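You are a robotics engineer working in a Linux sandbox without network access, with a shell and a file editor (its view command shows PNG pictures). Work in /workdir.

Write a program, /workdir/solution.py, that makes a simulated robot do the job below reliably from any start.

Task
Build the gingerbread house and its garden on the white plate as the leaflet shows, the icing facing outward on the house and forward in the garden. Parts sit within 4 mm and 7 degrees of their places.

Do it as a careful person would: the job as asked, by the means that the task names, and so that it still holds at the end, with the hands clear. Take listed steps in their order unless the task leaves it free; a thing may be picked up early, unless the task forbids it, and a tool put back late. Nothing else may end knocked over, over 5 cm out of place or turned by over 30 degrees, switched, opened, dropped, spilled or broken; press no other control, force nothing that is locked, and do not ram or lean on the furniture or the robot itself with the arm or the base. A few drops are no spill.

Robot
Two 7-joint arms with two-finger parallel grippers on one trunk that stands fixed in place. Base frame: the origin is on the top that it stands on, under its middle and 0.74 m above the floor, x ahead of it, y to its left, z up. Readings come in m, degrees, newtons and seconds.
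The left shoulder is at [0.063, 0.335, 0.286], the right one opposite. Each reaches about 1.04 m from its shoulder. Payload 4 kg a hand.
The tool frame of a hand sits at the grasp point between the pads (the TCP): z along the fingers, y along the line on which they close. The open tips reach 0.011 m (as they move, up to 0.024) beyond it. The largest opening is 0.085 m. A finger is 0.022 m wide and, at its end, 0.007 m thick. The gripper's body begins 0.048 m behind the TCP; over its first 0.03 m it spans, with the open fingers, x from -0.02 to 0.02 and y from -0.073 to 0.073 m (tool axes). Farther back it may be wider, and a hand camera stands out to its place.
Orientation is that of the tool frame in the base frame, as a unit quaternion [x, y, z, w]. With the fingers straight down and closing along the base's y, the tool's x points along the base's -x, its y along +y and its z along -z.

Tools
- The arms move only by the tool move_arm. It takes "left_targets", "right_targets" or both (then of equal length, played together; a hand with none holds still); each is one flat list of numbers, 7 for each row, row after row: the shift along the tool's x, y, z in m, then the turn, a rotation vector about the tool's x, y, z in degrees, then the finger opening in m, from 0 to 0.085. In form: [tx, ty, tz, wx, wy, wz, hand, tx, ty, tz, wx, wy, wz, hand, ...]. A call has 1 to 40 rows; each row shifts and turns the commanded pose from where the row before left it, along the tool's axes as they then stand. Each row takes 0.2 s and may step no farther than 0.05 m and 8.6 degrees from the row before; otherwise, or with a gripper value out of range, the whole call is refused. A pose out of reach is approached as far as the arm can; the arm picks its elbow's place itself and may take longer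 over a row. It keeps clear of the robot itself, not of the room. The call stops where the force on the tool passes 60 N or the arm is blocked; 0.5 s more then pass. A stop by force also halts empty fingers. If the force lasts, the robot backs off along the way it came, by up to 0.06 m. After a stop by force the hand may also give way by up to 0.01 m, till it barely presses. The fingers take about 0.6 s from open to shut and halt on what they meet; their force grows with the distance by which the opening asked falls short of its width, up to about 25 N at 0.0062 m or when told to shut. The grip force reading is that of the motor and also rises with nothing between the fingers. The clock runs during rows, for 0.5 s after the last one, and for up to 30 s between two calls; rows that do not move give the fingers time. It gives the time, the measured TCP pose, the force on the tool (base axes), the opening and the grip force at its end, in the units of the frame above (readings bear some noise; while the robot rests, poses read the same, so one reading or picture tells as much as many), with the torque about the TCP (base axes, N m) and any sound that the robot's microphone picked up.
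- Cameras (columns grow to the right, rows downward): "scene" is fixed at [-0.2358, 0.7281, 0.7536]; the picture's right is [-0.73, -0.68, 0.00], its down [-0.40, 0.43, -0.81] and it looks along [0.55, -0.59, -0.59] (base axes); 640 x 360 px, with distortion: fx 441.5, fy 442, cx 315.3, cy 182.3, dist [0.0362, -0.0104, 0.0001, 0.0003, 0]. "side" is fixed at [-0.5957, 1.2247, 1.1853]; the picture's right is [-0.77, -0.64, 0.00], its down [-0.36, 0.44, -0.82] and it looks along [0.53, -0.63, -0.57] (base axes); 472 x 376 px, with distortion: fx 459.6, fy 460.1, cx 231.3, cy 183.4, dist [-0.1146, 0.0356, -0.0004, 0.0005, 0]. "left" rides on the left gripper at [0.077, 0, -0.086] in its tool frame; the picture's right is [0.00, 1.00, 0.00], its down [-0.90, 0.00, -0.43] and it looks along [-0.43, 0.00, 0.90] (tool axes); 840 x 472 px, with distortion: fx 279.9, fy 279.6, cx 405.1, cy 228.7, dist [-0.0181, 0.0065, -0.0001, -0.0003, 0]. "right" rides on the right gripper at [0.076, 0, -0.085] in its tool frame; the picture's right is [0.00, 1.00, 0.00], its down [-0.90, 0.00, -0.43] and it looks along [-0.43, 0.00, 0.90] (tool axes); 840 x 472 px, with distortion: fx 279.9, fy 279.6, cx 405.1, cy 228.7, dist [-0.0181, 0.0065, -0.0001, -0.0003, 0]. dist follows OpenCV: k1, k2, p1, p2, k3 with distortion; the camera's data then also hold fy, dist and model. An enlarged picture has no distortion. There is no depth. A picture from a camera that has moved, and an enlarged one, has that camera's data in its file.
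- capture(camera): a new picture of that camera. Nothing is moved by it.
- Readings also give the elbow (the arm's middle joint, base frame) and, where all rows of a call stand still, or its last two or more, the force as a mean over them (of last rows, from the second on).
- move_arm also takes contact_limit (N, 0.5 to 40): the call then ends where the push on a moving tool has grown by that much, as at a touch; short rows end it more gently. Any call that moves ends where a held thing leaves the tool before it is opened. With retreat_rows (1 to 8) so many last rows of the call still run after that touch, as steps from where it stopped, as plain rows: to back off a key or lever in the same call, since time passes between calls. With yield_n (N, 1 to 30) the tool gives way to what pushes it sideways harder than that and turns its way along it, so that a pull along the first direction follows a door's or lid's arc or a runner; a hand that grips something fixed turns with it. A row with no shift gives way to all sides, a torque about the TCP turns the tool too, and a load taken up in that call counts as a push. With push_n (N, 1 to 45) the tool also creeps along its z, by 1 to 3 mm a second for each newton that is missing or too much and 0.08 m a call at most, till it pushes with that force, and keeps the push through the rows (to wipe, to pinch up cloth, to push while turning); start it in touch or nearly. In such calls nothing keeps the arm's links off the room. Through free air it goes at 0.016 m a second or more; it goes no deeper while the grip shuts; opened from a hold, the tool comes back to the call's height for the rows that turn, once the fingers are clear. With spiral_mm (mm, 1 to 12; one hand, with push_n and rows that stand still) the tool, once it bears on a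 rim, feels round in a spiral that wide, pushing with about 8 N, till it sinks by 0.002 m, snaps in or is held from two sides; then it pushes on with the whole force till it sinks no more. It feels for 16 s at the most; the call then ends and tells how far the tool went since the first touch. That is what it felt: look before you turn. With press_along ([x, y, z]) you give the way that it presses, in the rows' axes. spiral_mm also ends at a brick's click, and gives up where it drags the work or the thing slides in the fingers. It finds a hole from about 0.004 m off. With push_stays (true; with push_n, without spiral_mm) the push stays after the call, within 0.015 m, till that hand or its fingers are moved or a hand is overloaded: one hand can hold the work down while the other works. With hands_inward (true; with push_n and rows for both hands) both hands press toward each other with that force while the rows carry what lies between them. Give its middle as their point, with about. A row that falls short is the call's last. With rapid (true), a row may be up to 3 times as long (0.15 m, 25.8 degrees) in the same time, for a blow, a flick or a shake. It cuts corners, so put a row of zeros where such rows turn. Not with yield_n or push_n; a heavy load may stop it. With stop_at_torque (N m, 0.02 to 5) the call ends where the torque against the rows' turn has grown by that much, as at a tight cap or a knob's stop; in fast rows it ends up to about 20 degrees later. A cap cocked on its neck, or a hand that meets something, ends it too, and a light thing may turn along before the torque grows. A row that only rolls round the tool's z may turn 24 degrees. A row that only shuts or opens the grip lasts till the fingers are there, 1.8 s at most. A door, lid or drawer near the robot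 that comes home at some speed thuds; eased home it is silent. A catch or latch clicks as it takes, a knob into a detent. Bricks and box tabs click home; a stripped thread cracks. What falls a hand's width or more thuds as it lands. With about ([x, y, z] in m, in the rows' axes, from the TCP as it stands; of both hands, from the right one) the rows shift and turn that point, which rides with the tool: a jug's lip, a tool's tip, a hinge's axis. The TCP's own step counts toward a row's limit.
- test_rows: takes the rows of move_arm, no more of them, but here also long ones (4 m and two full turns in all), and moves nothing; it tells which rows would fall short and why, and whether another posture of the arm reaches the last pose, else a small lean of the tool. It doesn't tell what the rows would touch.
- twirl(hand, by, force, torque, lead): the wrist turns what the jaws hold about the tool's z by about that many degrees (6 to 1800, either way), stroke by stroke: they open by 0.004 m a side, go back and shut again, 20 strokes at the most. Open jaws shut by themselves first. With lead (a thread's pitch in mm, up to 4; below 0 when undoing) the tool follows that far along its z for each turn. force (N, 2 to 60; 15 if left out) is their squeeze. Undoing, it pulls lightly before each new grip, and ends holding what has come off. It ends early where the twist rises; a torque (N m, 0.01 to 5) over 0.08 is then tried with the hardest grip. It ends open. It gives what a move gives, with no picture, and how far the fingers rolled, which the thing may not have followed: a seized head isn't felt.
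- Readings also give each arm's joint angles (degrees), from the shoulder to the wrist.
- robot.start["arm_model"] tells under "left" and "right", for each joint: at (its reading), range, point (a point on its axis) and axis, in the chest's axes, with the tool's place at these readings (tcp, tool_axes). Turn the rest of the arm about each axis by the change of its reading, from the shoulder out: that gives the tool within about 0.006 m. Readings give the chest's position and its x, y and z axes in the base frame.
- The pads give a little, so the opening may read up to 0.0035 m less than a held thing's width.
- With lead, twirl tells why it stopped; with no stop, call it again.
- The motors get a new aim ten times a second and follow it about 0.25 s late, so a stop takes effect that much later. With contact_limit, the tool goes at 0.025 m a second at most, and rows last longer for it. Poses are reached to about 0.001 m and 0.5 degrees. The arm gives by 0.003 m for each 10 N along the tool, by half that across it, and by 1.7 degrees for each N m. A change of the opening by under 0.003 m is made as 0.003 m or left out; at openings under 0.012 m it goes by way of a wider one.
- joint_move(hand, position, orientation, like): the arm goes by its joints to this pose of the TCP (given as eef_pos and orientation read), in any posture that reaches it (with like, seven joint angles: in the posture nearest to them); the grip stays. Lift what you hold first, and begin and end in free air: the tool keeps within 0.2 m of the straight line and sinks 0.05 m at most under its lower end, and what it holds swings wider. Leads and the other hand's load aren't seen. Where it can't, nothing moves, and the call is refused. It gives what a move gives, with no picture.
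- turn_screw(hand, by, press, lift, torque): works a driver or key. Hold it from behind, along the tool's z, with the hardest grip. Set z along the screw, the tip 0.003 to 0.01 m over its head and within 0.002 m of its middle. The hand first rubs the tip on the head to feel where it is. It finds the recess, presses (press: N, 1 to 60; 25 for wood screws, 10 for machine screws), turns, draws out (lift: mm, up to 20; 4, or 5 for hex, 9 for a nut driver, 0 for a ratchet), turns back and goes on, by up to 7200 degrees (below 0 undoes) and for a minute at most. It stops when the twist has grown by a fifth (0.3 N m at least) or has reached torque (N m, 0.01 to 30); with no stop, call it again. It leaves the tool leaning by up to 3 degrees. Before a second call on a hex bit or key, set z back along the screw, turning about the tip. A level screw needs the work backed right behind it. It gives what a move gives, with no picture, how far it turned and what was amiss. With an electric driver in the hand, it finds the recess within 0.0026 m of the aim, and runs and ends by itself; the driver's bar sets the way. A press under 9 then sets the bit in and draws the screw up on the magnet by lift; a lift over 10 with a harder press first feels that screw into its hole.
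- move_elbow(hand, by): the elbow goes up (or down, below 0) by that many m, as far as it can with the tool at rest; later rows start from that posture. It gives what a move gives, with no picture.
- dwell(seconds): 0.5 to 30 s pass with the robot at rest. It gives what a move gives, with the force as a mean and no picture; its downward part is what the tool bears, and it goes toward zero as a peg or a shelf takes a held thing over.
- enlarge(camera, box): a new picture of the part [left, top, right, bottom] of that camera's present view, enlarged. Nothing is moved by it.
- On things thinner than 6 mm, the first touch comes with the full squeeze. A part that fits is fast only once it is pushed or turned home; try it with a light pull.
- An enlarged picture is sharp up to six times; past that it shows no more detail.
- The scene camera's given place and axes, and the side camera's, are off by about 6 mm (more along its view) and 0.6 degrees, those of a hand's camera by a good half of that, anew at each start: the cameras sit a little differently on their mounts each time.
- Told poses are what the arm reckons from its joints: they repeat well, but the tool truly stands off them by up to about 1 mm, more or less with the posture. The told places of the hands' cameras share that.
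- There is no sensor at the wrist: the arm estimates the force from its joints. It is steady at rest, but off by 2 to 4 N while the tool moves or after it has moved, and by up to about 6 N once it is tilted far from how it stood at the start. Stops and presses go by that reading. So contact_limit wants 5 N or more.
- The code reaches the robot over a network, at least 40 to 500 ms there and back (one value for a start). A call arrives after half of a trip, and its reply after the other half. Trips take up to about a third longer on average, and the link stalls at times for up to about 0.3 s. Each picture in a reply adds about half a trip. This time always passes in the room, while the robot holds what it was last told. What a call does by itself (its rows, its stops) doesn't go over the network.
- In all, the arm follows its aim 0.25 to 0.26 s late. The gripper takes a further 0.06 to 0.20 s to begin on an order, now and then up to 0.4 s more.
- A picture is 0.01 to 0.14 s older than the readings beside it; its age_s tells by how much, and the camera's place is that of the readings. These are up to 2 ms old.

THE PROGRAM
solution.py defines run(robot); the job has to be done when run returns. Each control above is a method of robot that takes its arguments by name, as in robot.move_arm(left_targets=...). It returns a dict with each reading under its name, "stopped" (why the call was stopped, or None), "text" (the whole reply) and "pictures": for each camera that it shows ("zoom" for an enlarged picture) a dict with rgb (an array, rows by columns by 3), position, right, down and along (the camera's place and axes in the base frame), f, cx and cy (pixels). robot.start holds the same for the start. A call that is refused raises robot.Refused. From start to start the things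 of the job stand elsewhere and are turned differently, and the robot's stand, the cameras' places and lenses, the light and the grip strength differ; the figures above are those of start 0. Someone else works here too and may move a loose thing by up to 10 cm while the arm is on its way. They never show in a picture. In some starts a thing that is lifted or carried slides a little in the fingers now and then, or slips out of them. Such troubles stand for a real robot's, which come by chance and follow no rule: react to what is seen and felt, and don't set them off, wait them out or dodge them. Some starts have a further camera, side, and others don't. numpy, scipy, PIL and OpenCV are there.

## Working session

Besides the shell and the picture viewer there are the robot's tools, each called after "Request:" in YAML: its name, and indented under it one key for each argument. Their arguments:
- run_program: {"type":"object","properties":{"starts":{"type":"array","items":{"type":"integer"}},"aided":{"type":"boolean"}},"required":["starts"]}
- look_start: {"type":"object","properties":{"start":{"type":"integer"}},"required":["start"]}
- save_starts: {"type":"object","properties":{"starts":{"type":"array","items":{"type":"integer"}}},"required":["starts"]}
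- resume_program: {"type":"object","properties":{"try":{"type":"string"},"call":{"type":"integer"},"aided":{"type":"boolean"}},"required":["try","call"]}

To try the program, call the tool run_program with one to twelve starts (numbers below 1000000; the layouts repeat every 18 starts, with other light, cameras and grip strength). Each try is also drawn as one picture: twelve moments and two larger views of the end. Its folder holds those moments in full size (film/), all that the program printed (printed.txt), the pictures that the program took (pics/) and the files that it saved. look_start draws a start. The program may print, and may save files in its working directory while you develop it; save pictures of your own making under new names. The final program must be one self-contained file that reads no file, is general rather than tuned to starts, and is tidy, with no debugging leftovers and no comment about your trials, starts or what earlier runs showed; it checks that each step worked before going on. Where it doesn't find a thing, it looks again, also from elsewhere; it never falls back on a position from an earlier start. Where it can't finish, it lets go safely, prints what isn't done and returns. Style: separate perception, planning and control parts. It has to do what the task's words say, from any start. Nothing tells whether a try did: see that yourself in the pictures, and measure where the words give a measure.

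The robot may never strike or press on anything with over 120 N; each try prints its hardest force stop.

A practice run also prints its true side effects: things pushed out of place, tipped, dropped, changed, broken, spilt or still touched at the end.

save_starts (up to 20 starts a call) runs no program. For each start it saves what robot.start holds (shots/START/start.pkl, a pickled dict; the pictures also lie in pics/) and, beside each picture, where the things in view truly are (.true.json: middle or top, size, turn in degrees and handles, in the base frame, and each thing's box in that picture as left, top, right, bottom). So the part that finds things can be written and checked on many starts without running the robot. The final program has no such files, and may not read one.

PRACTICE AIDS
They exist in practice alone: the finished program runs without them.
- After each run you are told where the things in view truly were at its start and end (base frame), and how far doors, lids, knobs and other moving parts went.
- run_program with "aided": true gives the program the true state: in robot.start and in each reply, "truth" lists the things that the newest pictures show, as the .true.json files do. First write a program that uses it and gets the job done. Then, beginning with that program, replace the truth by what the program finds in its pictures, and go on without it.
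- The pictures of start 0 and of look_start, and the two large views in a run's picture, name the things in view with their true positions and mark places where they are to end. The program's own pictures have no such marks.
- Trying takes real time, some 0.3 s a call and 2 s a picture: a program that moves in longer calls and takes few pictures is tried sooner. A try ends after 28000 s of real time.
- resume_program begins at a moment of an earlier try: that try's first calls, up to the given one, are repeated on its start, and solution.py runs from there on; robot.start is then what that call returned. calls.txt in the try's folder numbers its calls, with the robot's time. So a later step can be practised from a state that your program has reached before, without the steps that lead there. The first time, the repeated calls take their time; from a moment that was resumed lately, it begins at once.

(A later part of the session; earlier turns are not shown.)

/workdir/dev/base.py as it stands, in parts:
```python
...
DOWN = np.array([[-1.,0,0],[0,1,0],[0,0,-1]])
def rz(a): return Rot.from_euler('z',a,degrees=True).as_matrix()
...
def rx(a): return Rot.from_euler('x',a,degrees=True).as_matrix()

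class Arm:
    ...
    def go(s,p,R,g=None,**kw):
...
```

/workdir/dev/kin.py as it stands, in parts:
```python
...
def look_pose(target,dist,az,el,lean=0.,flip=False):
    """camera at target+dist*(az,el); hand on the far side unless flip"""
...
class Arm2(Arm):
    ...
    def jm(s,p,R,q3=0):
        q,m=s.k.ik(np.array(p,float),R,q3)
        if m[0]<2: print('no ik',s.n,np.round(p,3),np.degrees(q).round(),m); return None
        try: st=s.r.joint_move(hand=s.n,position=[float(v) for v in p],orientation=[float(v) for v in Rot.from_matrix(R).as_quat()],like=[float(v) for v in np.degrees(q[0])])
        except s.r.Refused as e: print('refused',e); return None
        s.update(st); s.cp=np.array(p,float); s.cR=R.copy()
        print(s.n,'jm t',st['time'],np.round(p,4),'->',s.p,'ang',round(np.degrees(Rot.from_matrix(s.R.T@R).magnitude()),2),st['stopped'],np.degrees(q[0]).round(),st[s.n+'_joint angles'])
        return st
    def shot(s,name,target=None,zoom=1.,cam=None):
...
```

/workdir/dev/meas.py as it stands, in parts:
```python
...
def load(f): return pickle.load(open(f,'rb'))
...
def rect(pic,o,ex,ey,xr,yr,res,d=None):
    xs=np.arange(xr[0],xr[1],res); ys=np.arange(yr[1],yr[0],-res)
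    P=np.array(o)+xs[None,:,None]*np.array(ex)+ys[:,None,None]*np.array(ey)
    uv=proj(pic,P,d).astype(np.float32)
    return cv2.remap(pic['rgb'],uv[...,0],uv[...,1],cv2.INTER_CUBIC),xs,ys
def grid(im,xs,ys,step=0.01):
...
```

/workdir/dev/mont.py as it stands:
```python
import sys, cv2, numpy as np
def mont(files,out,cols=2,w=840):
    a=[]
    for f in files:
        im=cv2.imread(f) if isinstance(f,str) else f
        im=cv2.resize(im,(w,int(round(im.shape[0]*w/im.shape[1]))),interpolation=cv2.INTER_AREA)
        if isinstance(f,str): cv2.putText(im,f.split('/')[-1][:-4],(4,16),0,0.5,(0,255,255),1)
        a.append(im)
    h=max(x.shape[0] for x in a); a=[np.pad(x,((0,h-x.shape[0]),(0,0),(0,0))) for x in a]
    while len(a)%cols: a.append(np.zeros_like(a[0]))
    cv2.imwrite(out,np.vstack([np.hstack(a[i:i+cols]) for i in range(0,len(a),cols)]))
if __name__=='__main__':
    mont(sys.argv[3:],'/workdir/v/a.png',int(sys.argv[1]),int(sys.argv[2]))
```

View /workdir/v/b.png

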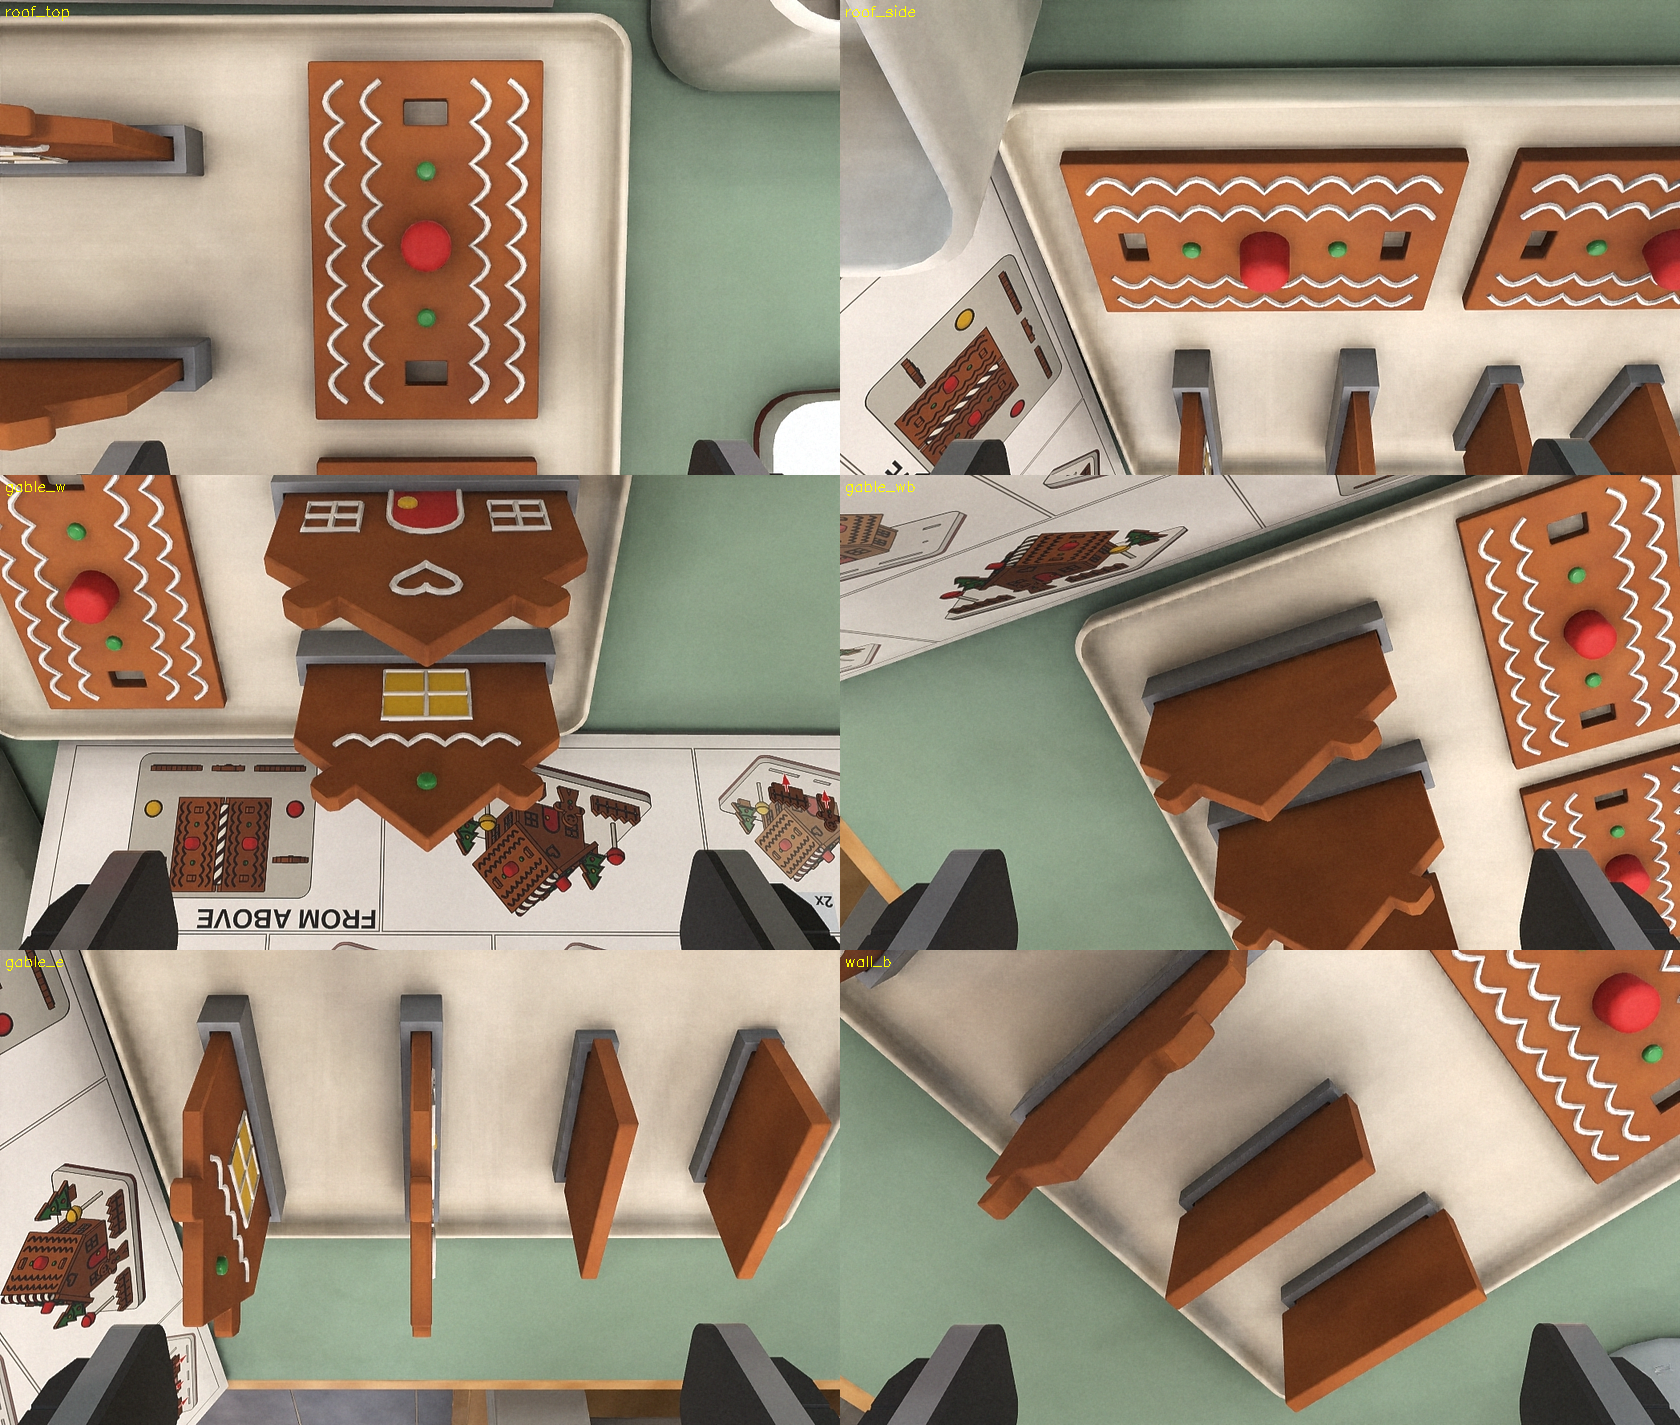

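View /workdir/v/a.png

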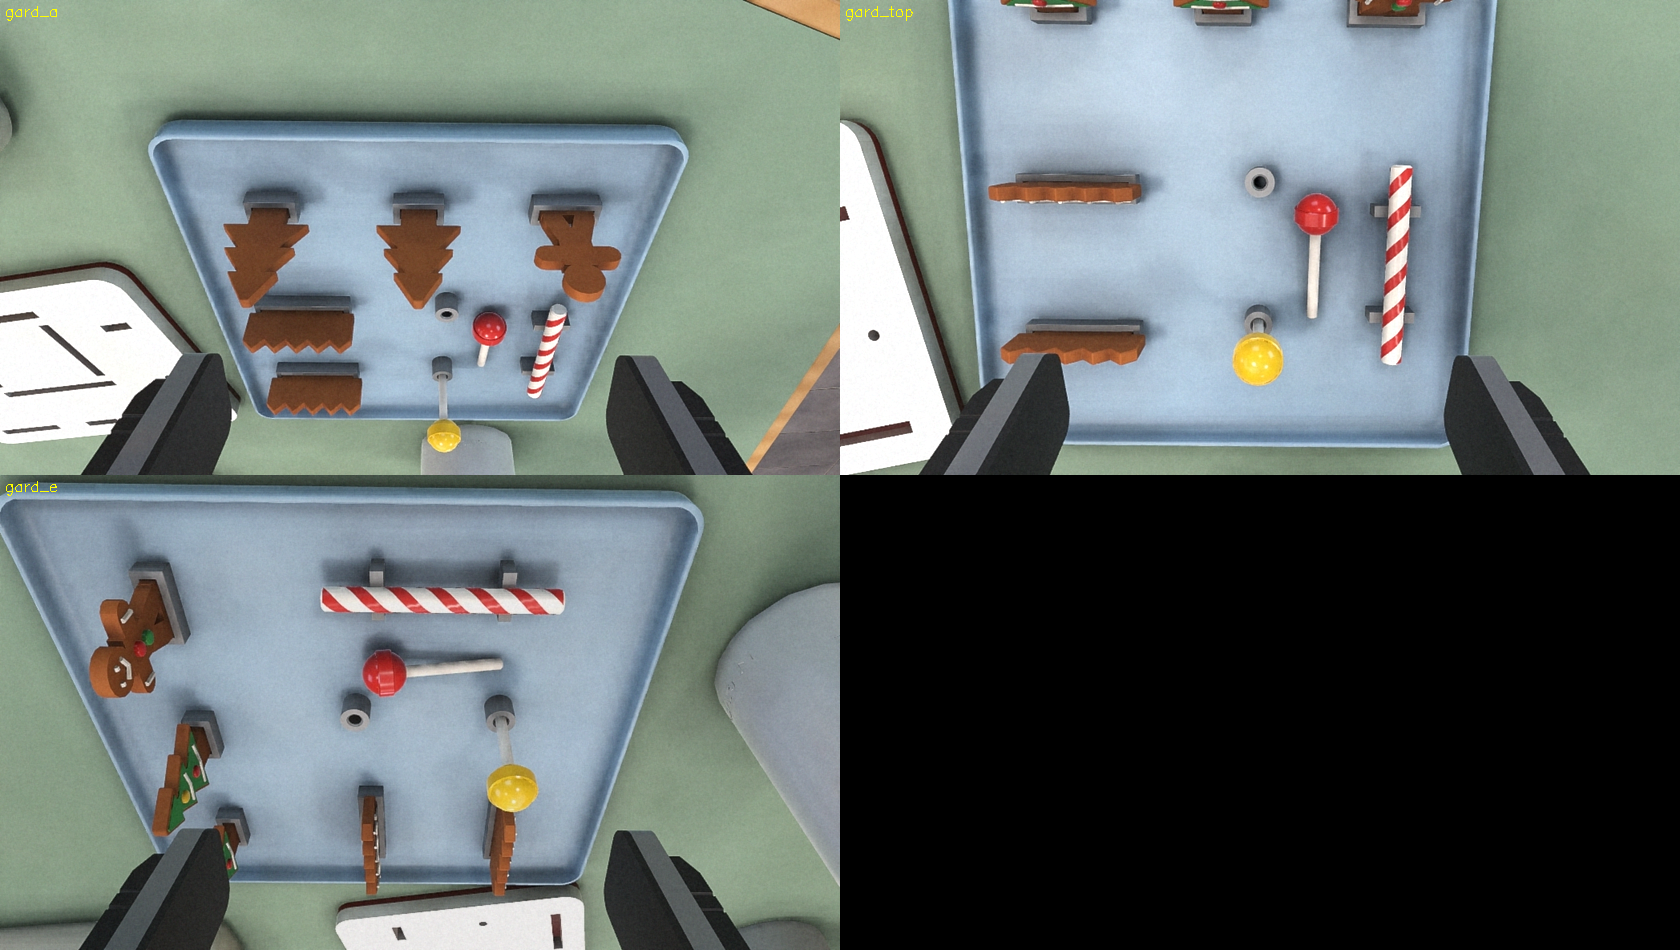

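```bash
cd /workdir; cat > dev/e5.py <<'EOF'
def T(st,name): return sorted([t for t in st['truth'] if t['name']==name],key=lambda t:-t['centre'][0])
def run(robot):
    L=Arm2(robot,'left',robot.start); R=Arm2(robot,'right',robot.start)
    def show(A,B,name,t,depth,sgn,zoom=2.6):
        c=np.array(t['centre']); Rp=rz(t['yaw']); c=c+Rp[:,1]*(t['size'][1]-0.006)/2*(t['size'][1]<0.02)
        top=t['foot_top_z'][1]
        Rg=rz(t['yaw']+(0 if sgn>0 else 180))@DOWN
        p=np.r_[c[:2],top-depth+0.024]
        if not A.jm(p+[0,0,0.09],Rg): return
        A.go(p+[0,0,0.06],Rg,0.03); A.go(p,Rg,0.03)
        A.shot(name+'_pre')
        st=A.go(p,Rg,0.0); print(name,'gap',st[A.n+'_finger_gap'],st[A.n+'_gripper_force'],st[A.n+'_ft_force'])
        A.go(p+[0,0,0.03],Rg); st=A.go(p+[0,0,0.13],Rg); print(name,'gap',st[A.n+'_finger_gap'],st[A.n+'_gripper_force'],st[A.n+'_ft_force'])
        A.shot(name+'_own',A.p+A.R@[0,0,0.04],2.)
        s=1 if A.n=='left' else -1
        Rs=rx(-40*s)@rz(0 if s>0 else 180)@rz(0 if sgn>0 else 180)@DOWN
        ps=np.array([0.36,0.08*s,0.25])
        A.jm(ps,Rs)
        tg=ps+Rs[:,2]*(0.024-depth+t['size'][2]/2)
        pb,Rb=look_pose(tg,0.24,-90*s,38,lean=-3)
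        B.jm(pb,Rb); B.shot(name+'_face',tg,zoom); 
        pickle.dump((A.p,A.R),open(name+'_hold.pkl','wb'))
        if name in('gable_w','wall'): B.shot(name+'_wide')
        A.jm(p+[0,0,0.13],Rg); A.go(p+[0,0,0.02],Rg); st=A.go(p+[0,0,0.001],Rg,contact_limit=8); print(st[A.n+'_ft_force'])
        A.go(A.cp,Rg,0.03); A.go(p+[0,0,0.12],Rg)
    st=robot.start
    R.jm([0.36,-0.35,0.30],rz(-90)@DOWN)
    show(L,R,'gable_w',T(st,'window gable')[0],0.022,1,2.2)
    show(L,R,'gable_d',T(st,'door gable')[0],0.022,1,2.2)
    show(L,R,'wall',T(st,'side wall biscuit')[0],0.016,1)
    L.jm([0.36,0.30,0.30],rz(90)@DOWN)
    show(R,L,'tree',T(st,'biscuit tree')[0],0.02,1,3)
    show(R,L,'man',T(st,'gingerbread man')[0],0.016,1,3)
    show(R,L,'fence',T(st,'biscuit fence')[0],0.016,1,3)
EOF
cat dev/base.py dev/kin.py dev/e5.py > solution.py
```

```text
(no output)
```

Request:
run_program:
  starts: [2]
  aided: true

```text
start 2: the program ran to its end; ended at 203 s after 100 calls; force stops 0; side effects: gb front broken; gb back broken; gb wall0 broken; gb tree0 broken; gb man broken; gb fence1 broken; picture: runs/007_start2/film.png
truly, at the start (base frame, m): building plate middle [0.262, -0.007, 0.008], turned -86.0 degrees; door gable middle [0.368, 0.384, 0.063], turned -90.0 degrees; window gable middle [0.443, 0.384, 0.063], turned -90.0 degrees; side wall biscuit middle [0.299, 0.384, 0.037], turned -90.0 degrees; side wall biscuit middle [0.234, 0.384, 0.037], turned -90.0 degrees; biscuit tree middle [0.407, -0.244, 0.043], turned -98.0 degrees; biscuit tree middle [0.395, -0.329, 0.043], turned -98.0 degrees; gingerbread man middle [0.382, -0.413, 0.04], turned -98.0 degrees; biscuit fence middle [0.23, -0.223, 0.026], turned -98.0 degrees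; biscuit fence middle [0.314, -0.236, 0.026], turned -98.0 degrees; roof biscuit middle [0.411, 0.249, 0.016], turned -90.0 degrees; roof biscuit middle [0.267, 0.249, 0.016], turned -90.0 degrees; candy stick middle [0.249, -0.403, 0.021], turned -98.0 degrees; red lollipop middle [0.258, -0.36, 0.014], turned 82.0 degrees; yellow lollipop middle [0.225, -0.324, 0.042], turned -98.0 degrees; yellow t-shirt middle [0.589, 0.03, 0.04], its own corners (two of the hem, then the upper outer ends) [[0.508, 0.035, 0.007], [0.584, 0.053, 0.006], [0.605, -0.068, 0.006], [0.528, 0.103, 0.008]], the middle of its top edge [0.681, -0.023, 0.007], 17% lying open
truly, at the end (base frame, m): building plate middle [0.262, -0.007, 0.008], turned -86.0 degrees; door gable middle [9.298, -4.702, -60.682], turned -90.0 degrees; window gable middle [9.298, -5.702, -60.682], turned -90.0 degrees; side wall biscuit middle [9.299, -6.702, -60.708], turned -90.0 degrees; side wall biscuit middle [0.234, 0.384, 0.037], turned -90.0 degrees; biscuit tree middle [0.408, -0.244, 0.043], turned -98.0 degrees; biscuit tree middle [0.395, -0.329, 0.043], turned -98.0 degrees; gingerbread man middle [0.383, -0.413, 0.04], turned -98.0 degrees; biscuit fence middle [0.23, -0.223, 0.026], turned -98.0 degrees; biscuit fence middle [0.314, -0.235, 0.026], turned -98.0 degrees; roof biscuit middle [0.411, 0.249, 0.016], turned -90.0 degrees; roof biscuit middle [0.267, 0.249, 0.016], turned -90.0 degrees; candy stick middle [0.249, -0.403, 0.021], turned -98.0 degrees; red lollipop middle [0.259, -0.346, 0.014], turned -27.0 degrees; yellow lollipop middle [0.225, -0.324, 0.042], turned -98.0 degrees; blue biscuit tray middle [0.302, -0.315, 0.01], turned -98.0 degrees
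.  -0.  56.  97.] [-14.4, 10.2, 0.0, 114.0, 0.3, 55.9, 95.9]
right go [ 0.384 -0.413  0.104] -> [ 0.3842 -0.4137  0.1039] err 0.0005 0.18 None [-15.2, 22.4, -0.5, 123.9, 0.1, 33.7, 96.9] []
right go [ 0.384 -0.413  0.085] -> [ 0.3835 -0.4137  0.0849] err 0.0006 0.21 None [-15.3, 25.0, -0.6, 125.1, 0.2, 29.9, 96.8] []
[-0.9, 0.7, 2.3]
right go [ 0.384 -0.413  0.085] -> [ 0.3836 -0.4137  0.085 ] err 0.0006 0.21 None [-15.3, 25.0, -0.6, 125.1, 0.2, 29.9, 96.8] []
right go [ 0.384 -0.413  0.204] -> [ 0.384  -0.4132  0.2042] err 0.0002 0.37 None [-16.0, 11.0, -1.5, 115.1, 0.1, 53.7, 96.8] []
right jm t 183.4 [ 0.3145 -0.2361  0.144 ] -> [ 0.3143 -0.2362  0.1437] ang 0.34 None [ 20.  10.   0. 131.  -0.  38.  62.] [16.9, 10.4, -3.5, 131.2, 0.9, 38.3, 61.3]
right go [ 0.314 -0.236  0.114] -> [ 0.3143 -0.2362  0.1137] err 0.0004 0.18 None [19.9, 15.0, 0.2, 133.9, -0.4, 31.2, 62.8] []
right go [ 0.314 -0.236  0.054] -> [ 0.3142 -0.2367  0.0538] err 0.0007 0.18 None [19.5, 25.7, -0.3, 137.9, -0.2, 16.3, 62.6] []
right go [ 0.314 -0.236  0.054] -> [ 0.3141 -0.2367  0.0542] err 0.0008 0.21 None [19.5, 25.6, -0.3, 138.0, -0.2, 16.3, 62.6] []
fence gap 0.0071 45.0 [-0.7, 0.7, 0.8]
right go [ 0.314 -0.236  0.084] -> [ 0.3144 -0.2366  0.0849] err 0.001 0.21 None [19.3, 19.9, -0.5, 136.2, 0.0, 23.9, 62.4] []
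right go [ 0.314 -0.236  0.184] -> [ 0.3144 -0.236   0.1842] err 0.0002 0.21 None [18.5, 5.2, -1.4, 127.0, 0.0, 47.8, 62.3] []
fence gap 0.0068 44.4 [0.4, 0.2, 0.7]
right jm t 193.1 [ 0.36 -0.08  0.25] -> [ 0.3594 -0.0797  0.25  ] ang 0.28 None [  9.  10.   0. 123. -52.  53.  25.] [11.4, 9.8, 2.0, 122.9, -52.5, 53.4, 25.3]
left jm t 194.0 [0.36   0.0232 0.3279] -> [0.3596 0.0234 0.3282] ang 0.23 None [  31.    7.    0.  100.  -23.   62. -113.] [30.6, 6.9, -0.6, 100.2, -22.6, 62.1, -112.2]
right jm t 198.1 [ 0.3145 -0.2361  0.184 ] -> [ 0.3142 -0.2364  0.1839] ang 0.29 None [ 20.   5.   0. 127.  -0.  48.  62.] [16.9, 5.5, -3.5, 126.8, 0.6, 47.9, 61.3]
right go [ 0.314 -0.236  0.074] -> [ 0.3146 -0.2363  0.0733] err 0.0007 0.26 None [20.3, 22.0, 0.4, 136.7, -0.2, 21.5, 62.2] []
right go [ 0.314 -0.236  0.055] -> [ 0.3142 -0.2361  0.0544] err 0.0007 0.23 None [20.3, 25.7, 0.3, 137.7, -0.1, 16.9, 62.1] []
[-0.3, -0.2, 2.0]
right go [ 0.314 -0.236  0.055] -> [ 0.3141 -0.2362  0.0546] err 0.0006 0.26 None [20.3, 25.6, 0.3, 137.7, -0.1, 16.9, 62.1] []
right go [ 0.314 -0.236  0.174] -> [ 0.3143 -0.2362  0.1739] err 0.0003 0.12 None [19.5, 6.4, -0.6, 128.1, 0.2, 45.5, 61.8] []
```

```bash
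cd /workdir; grep -v " go \| jm " runs/007_start2/printed.txt; python3 dev/mont.py 3 560 runs/007_start2/{gable_w_pre,gable_w_own,gable_w_wide,wall_pre,wall_own,wall_face,tree_pre,tree_own,tree_face,man_own,man_face,fence_face}.png
```

```text
gable_w gap 0.0084 44.5 [0.8, 0.0, 0.7]
gable_w gap 0.0084 44.7 [1.5, 0.7, -1.8]
[0.2, 0.7, -1.3]
gable_d gap 0.0068 44.5 [-0.2, 0.6, -0.7]
gable_d gap 0.0068 44.1 [2.2, 0.8, -0.3]
[2.0, 0.2, -0.7]
wall gap 0.0 36.1 [0.6, 0.1, 0.0]
wall gap 0.0 36.0 [2.0, 1.0, 0.3]
[0.8, 1.3, -1.2]
tree gap 0.0071 43.9 [-0.9, -0.5, 0.8]
tree gap 0.0068 43.7 [1.4, 1.3, -1.8]
[-1.0, -0.6, 4.1]
man gap 0.0071 44.1 [0.1, -1.0, 0.6]
man gap 0.0071 44.2 [-0.6, -0.1, 0.6]
[-0.9, 0.7, 2.3]
fence gap 0.0071 45.0 [-0.7, 0.7, 0.8]
fence gap 0.0068 44.4 [0.4, 0.2, 0.7]
[-0.3, -0.2, 2.0]
```

View /workdir/v/a.png

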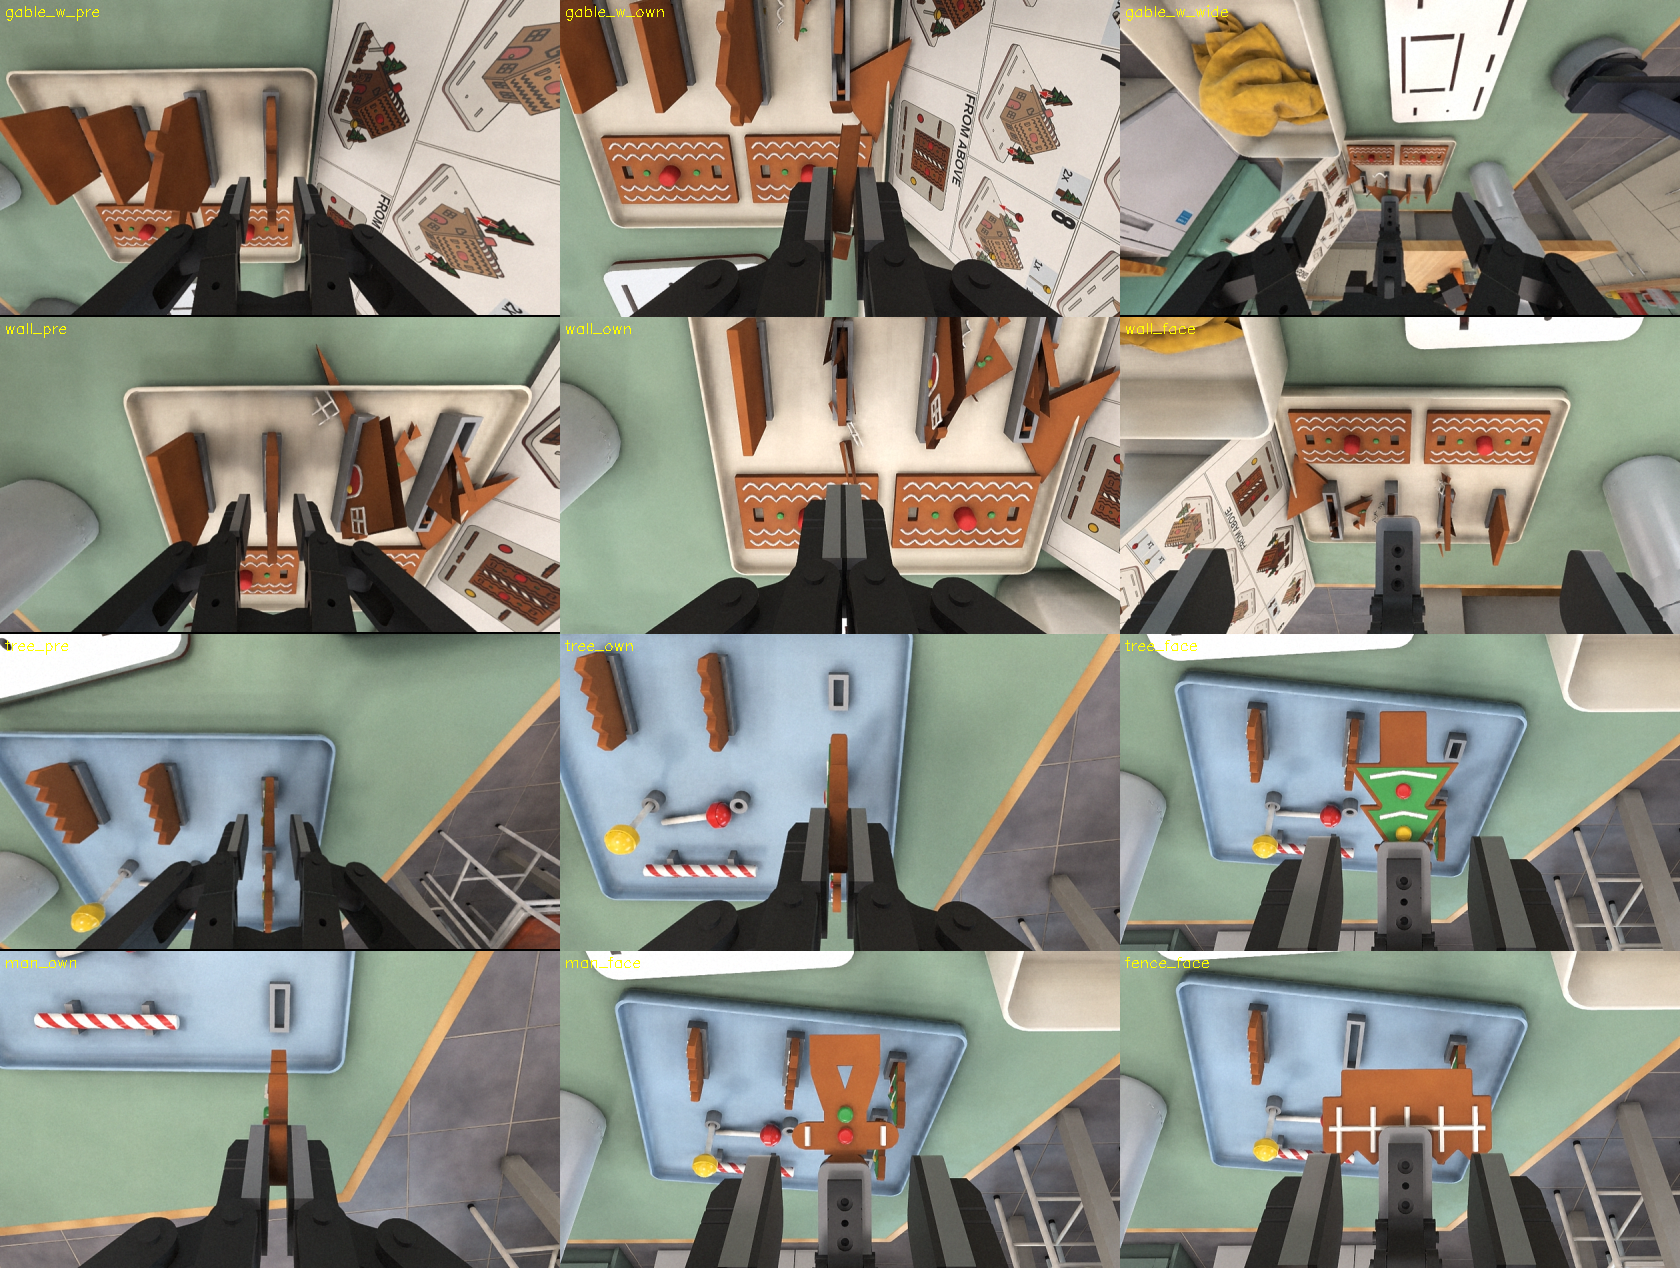

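```bash
cd /workdir/dev; python3 -c "
from meas import *
from mont import mont
pose,D,C=load('cal2.pkl')
D={'left':np.r_[np.array([-1.12,-2.32,1.16])/1000,np.radians([0.02,-0.05,-0.06])],'right':np.r_[np.array([0.12,-5.1,-2.33])/1000,np.radians([-0.13,0.14,-0.44])]}
pickle.dump(D,open('D2.pkl','wb'))
ims=[]
for n in ('tree','man','fence'):
    s=load(f'../runs/007_start2/{n}_face.pkl'); p,R=load(f'../runs/007_start2/{n}_hold.pkl')
    up=R[:,1]*np.sign(R[2,1])
    im,xs,ys=rect(s['pic'],p+up*0.003+[0.0008,-0.0007,0],R[:,0],-R[:,2],(-.04,.04),(-.09,-.005),0.0001,D['left'])
    ims.append(grid(im,xs,ys,0.005))
cv2.imwrite('../v/a.png',np.hstack(ims))
ims=[]
s=load('../runs/006_start2/gable_w.pkl')
for x in (0.368,0.443):
    im,xs,ys=rect(s['pic'],[x+0.002-0.003+0.0004,0.384,0.005],[0,-1,0],[0,0,1],(-.06,.06),(0,.125),0.00013,D['left'])
    ims.append(grid(im,xs,ys,0.005))
cv2.imwrite('../v/b.png',np.hstack(ims))
"
```

```text
(no output)
```

View /workdir/v/a.png

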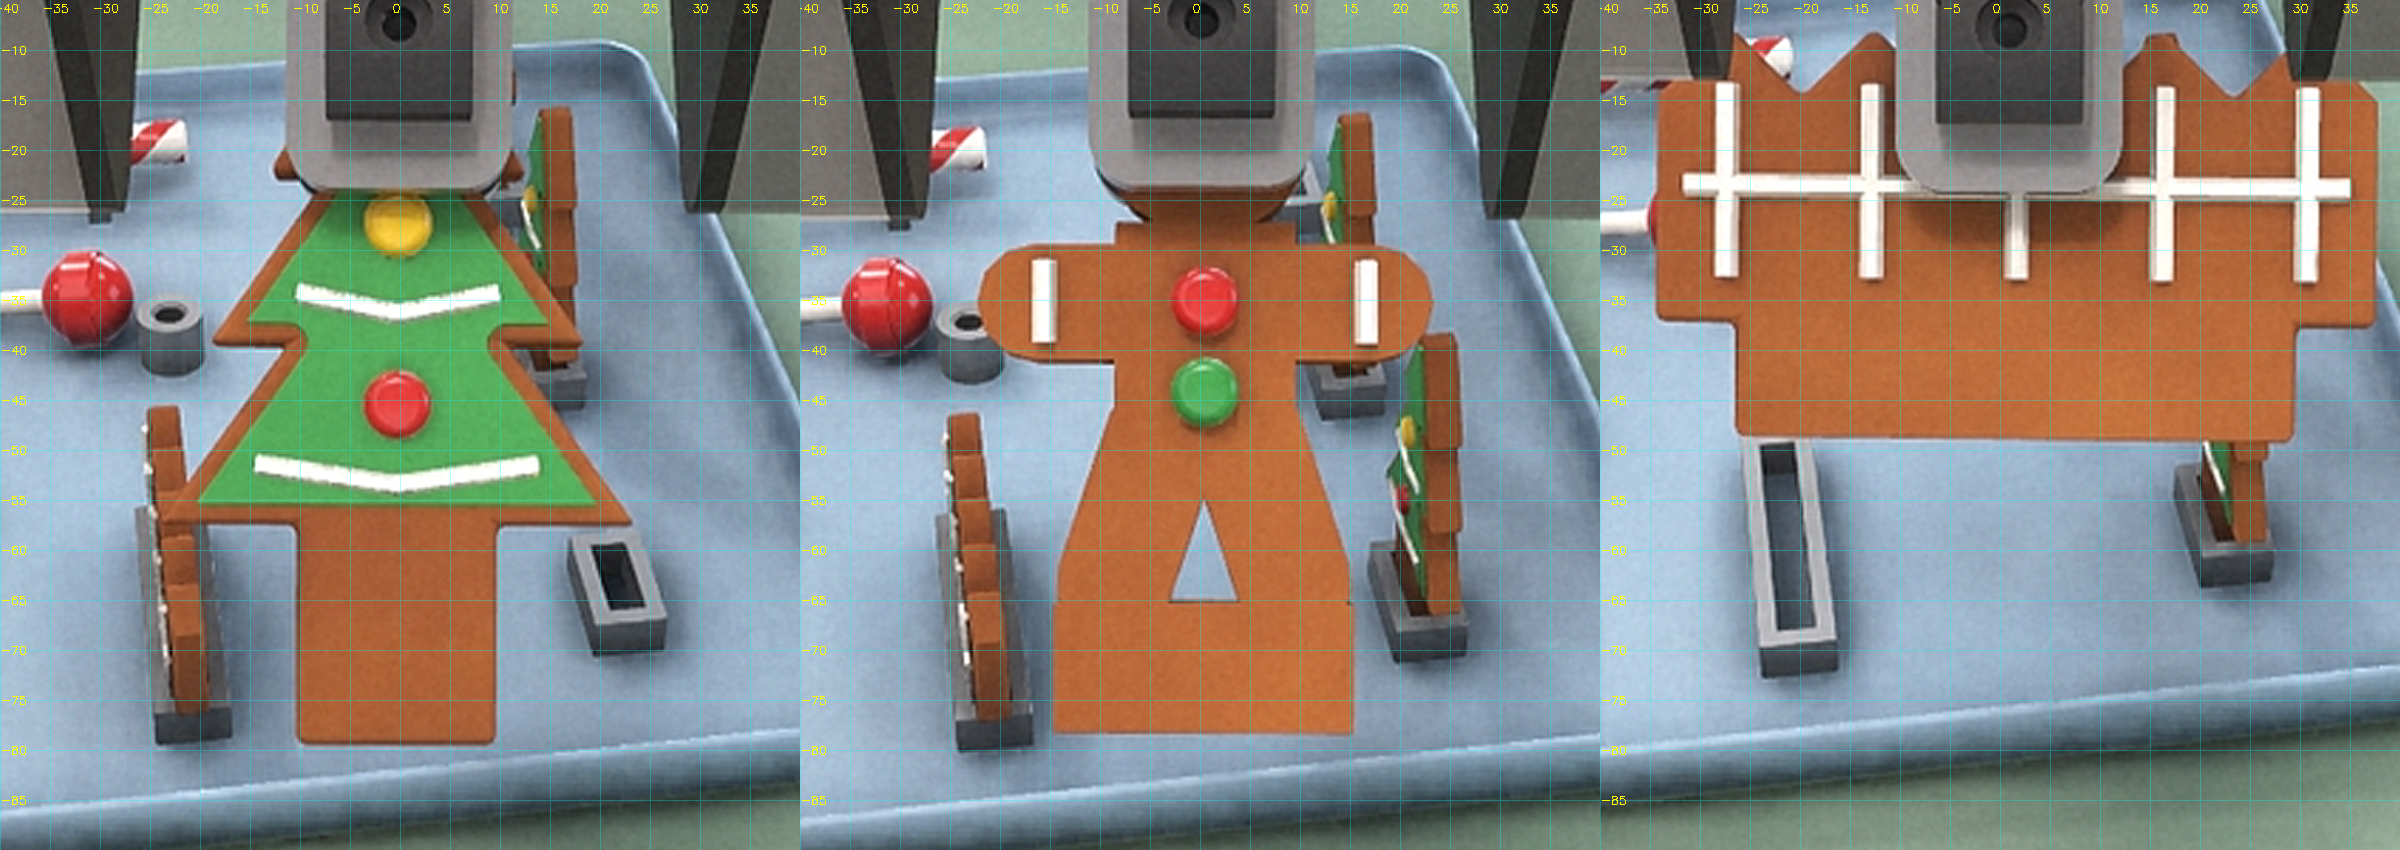

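View /workdir/v/b.png

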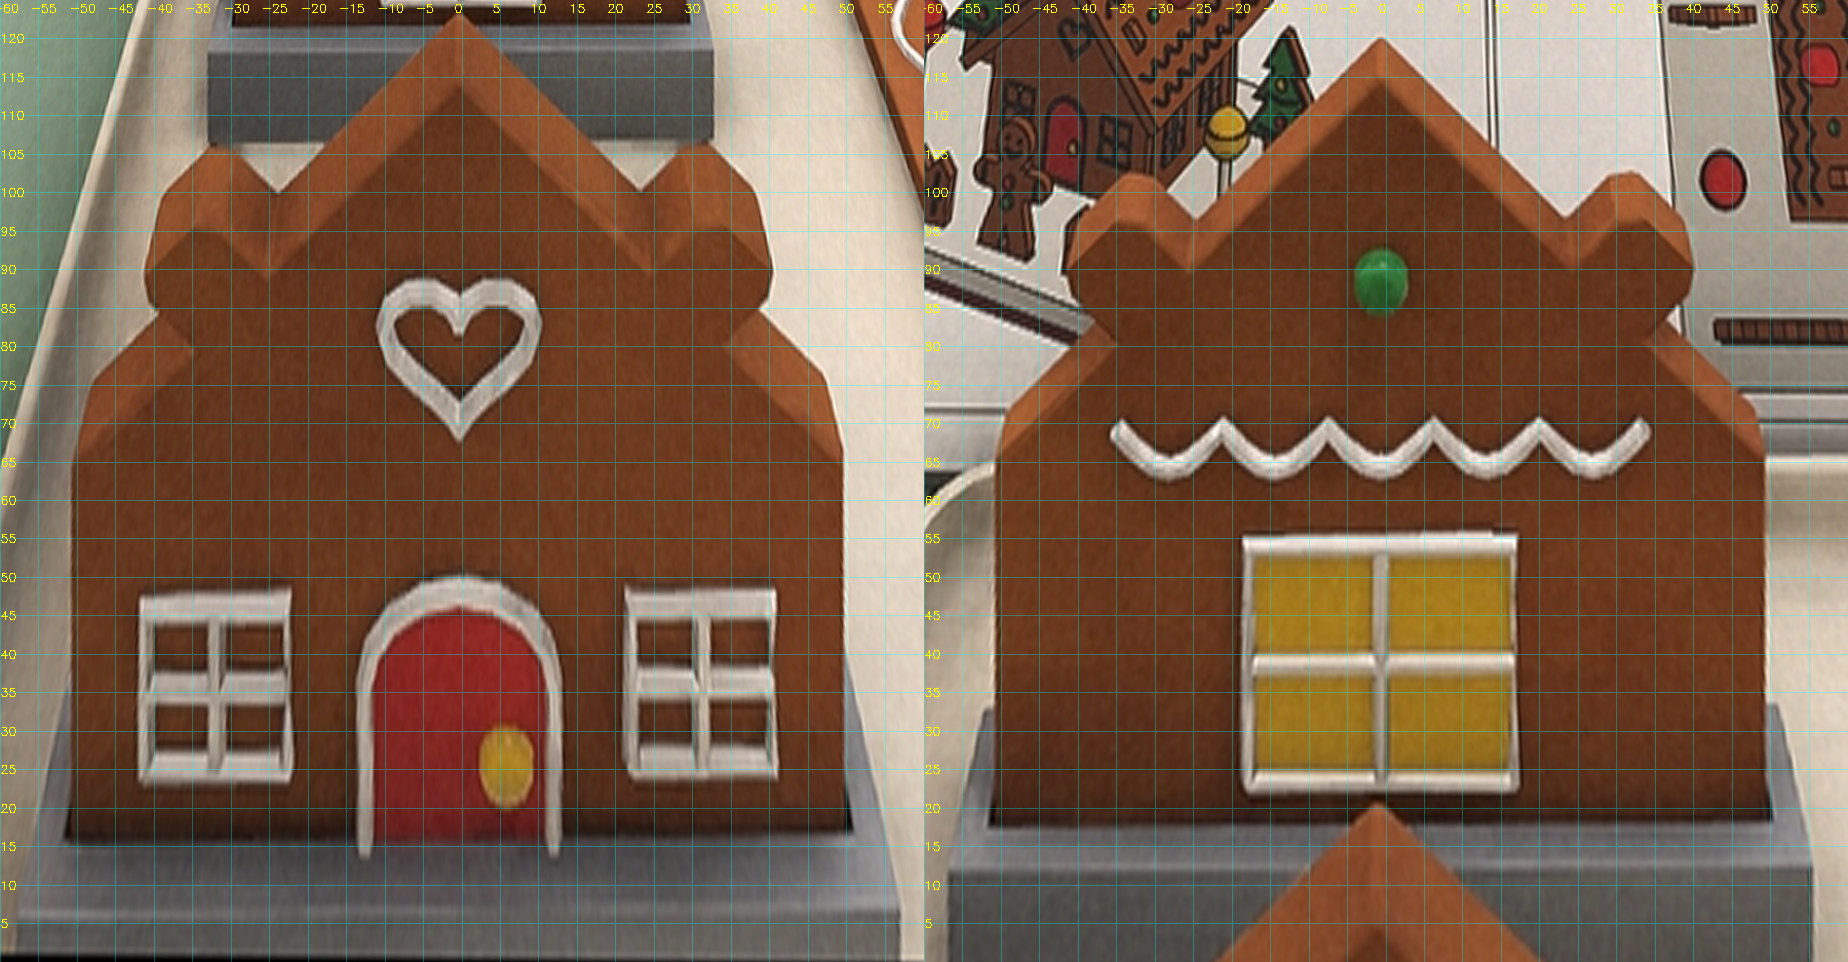

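```bash
cd /workdir; cat > dev/e6.py <<'EOF'
def T(st,name): return sorted([t for t in st['truth'] if t['name']==name],key=lambda t:-t['centre'][0])
def run(robot):
    L=Arm2(robot,'left',robot.start); R=Arm2(robot,'right',robot.start)
    def test(A,name,t,depth,gs):
        c=np.array(t['centre']); Rp=rz(t['yaw']); c=c+Rp[:,1]*(t['size'][1]-0.006)/2*(t['size'][1]<0.02)
        top=t['foot_top_z'][1]
        Rg=rz(t['yaw'])@DOWN
        p=np.r_[c[:2],top-depth+0.024]
        if A.first: A.jm(p+[0,0,0.1],Rg); A.first=False
        A.go(np.r_[p[:2],A.cp[2]],Rg,0.03); A.go(p,Rg,0.016)
        for g in gs:
            A.go(p,Rg,0.012)
            st=A.go(p,Rg,g); a=(st[A.n+'_finger_gap'],st[A.n+'_gripper_force'])
            st=A.go(p+[0,0,0.007],Rg); b=(st[A.n+'_finger_gap'],st[A.n+'_gripper_force'])
            r=robot.capture(camera=A.n)
            near=[(x['centre'],x['tilt']) for x in r['truth'] if np.linalg.norm(np.array(x['centre'])-t['centre'])<0.02]
            print('##',name,g,a,b,t['centre'],near)
            A.go(p,Rg)
            if not near: break
        A.go(p,Rg,0.03); A.go(np.r_[p[:2],0.19],Rg)
    st=robot.start; L.first=R.first=True
    test(L,'gable_w',T(st,'window gable')[0],0.022,[0.008,0.0075,0.007,0.0065,0.006,0.0055,0.005,0.004,0.003,0.002,0.001])
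    test(L,'gable_d',T(st,'door gable')[0],0.022,[0.006])
    test(L,'wall',T(st,'side wall biscuit')[0],0.016,[0.005])
    test(R,'tree0',T(st,'biscuit tree')[0],0.02,[0.0065])
    test(R,'tree1',T(st,'biscuit tree')[1],0.02,[0.0055])
    test(R,'man',T(st,'gingerbread man')[0],0.016,[0.0045])
    test(R,'fence',T(st,'biscuit fence')[0],0.016,[0.0035])
EOF
cat dev/base.py dev/kin.py dev/e6.py > solution.py
```

```text
(no output)
```

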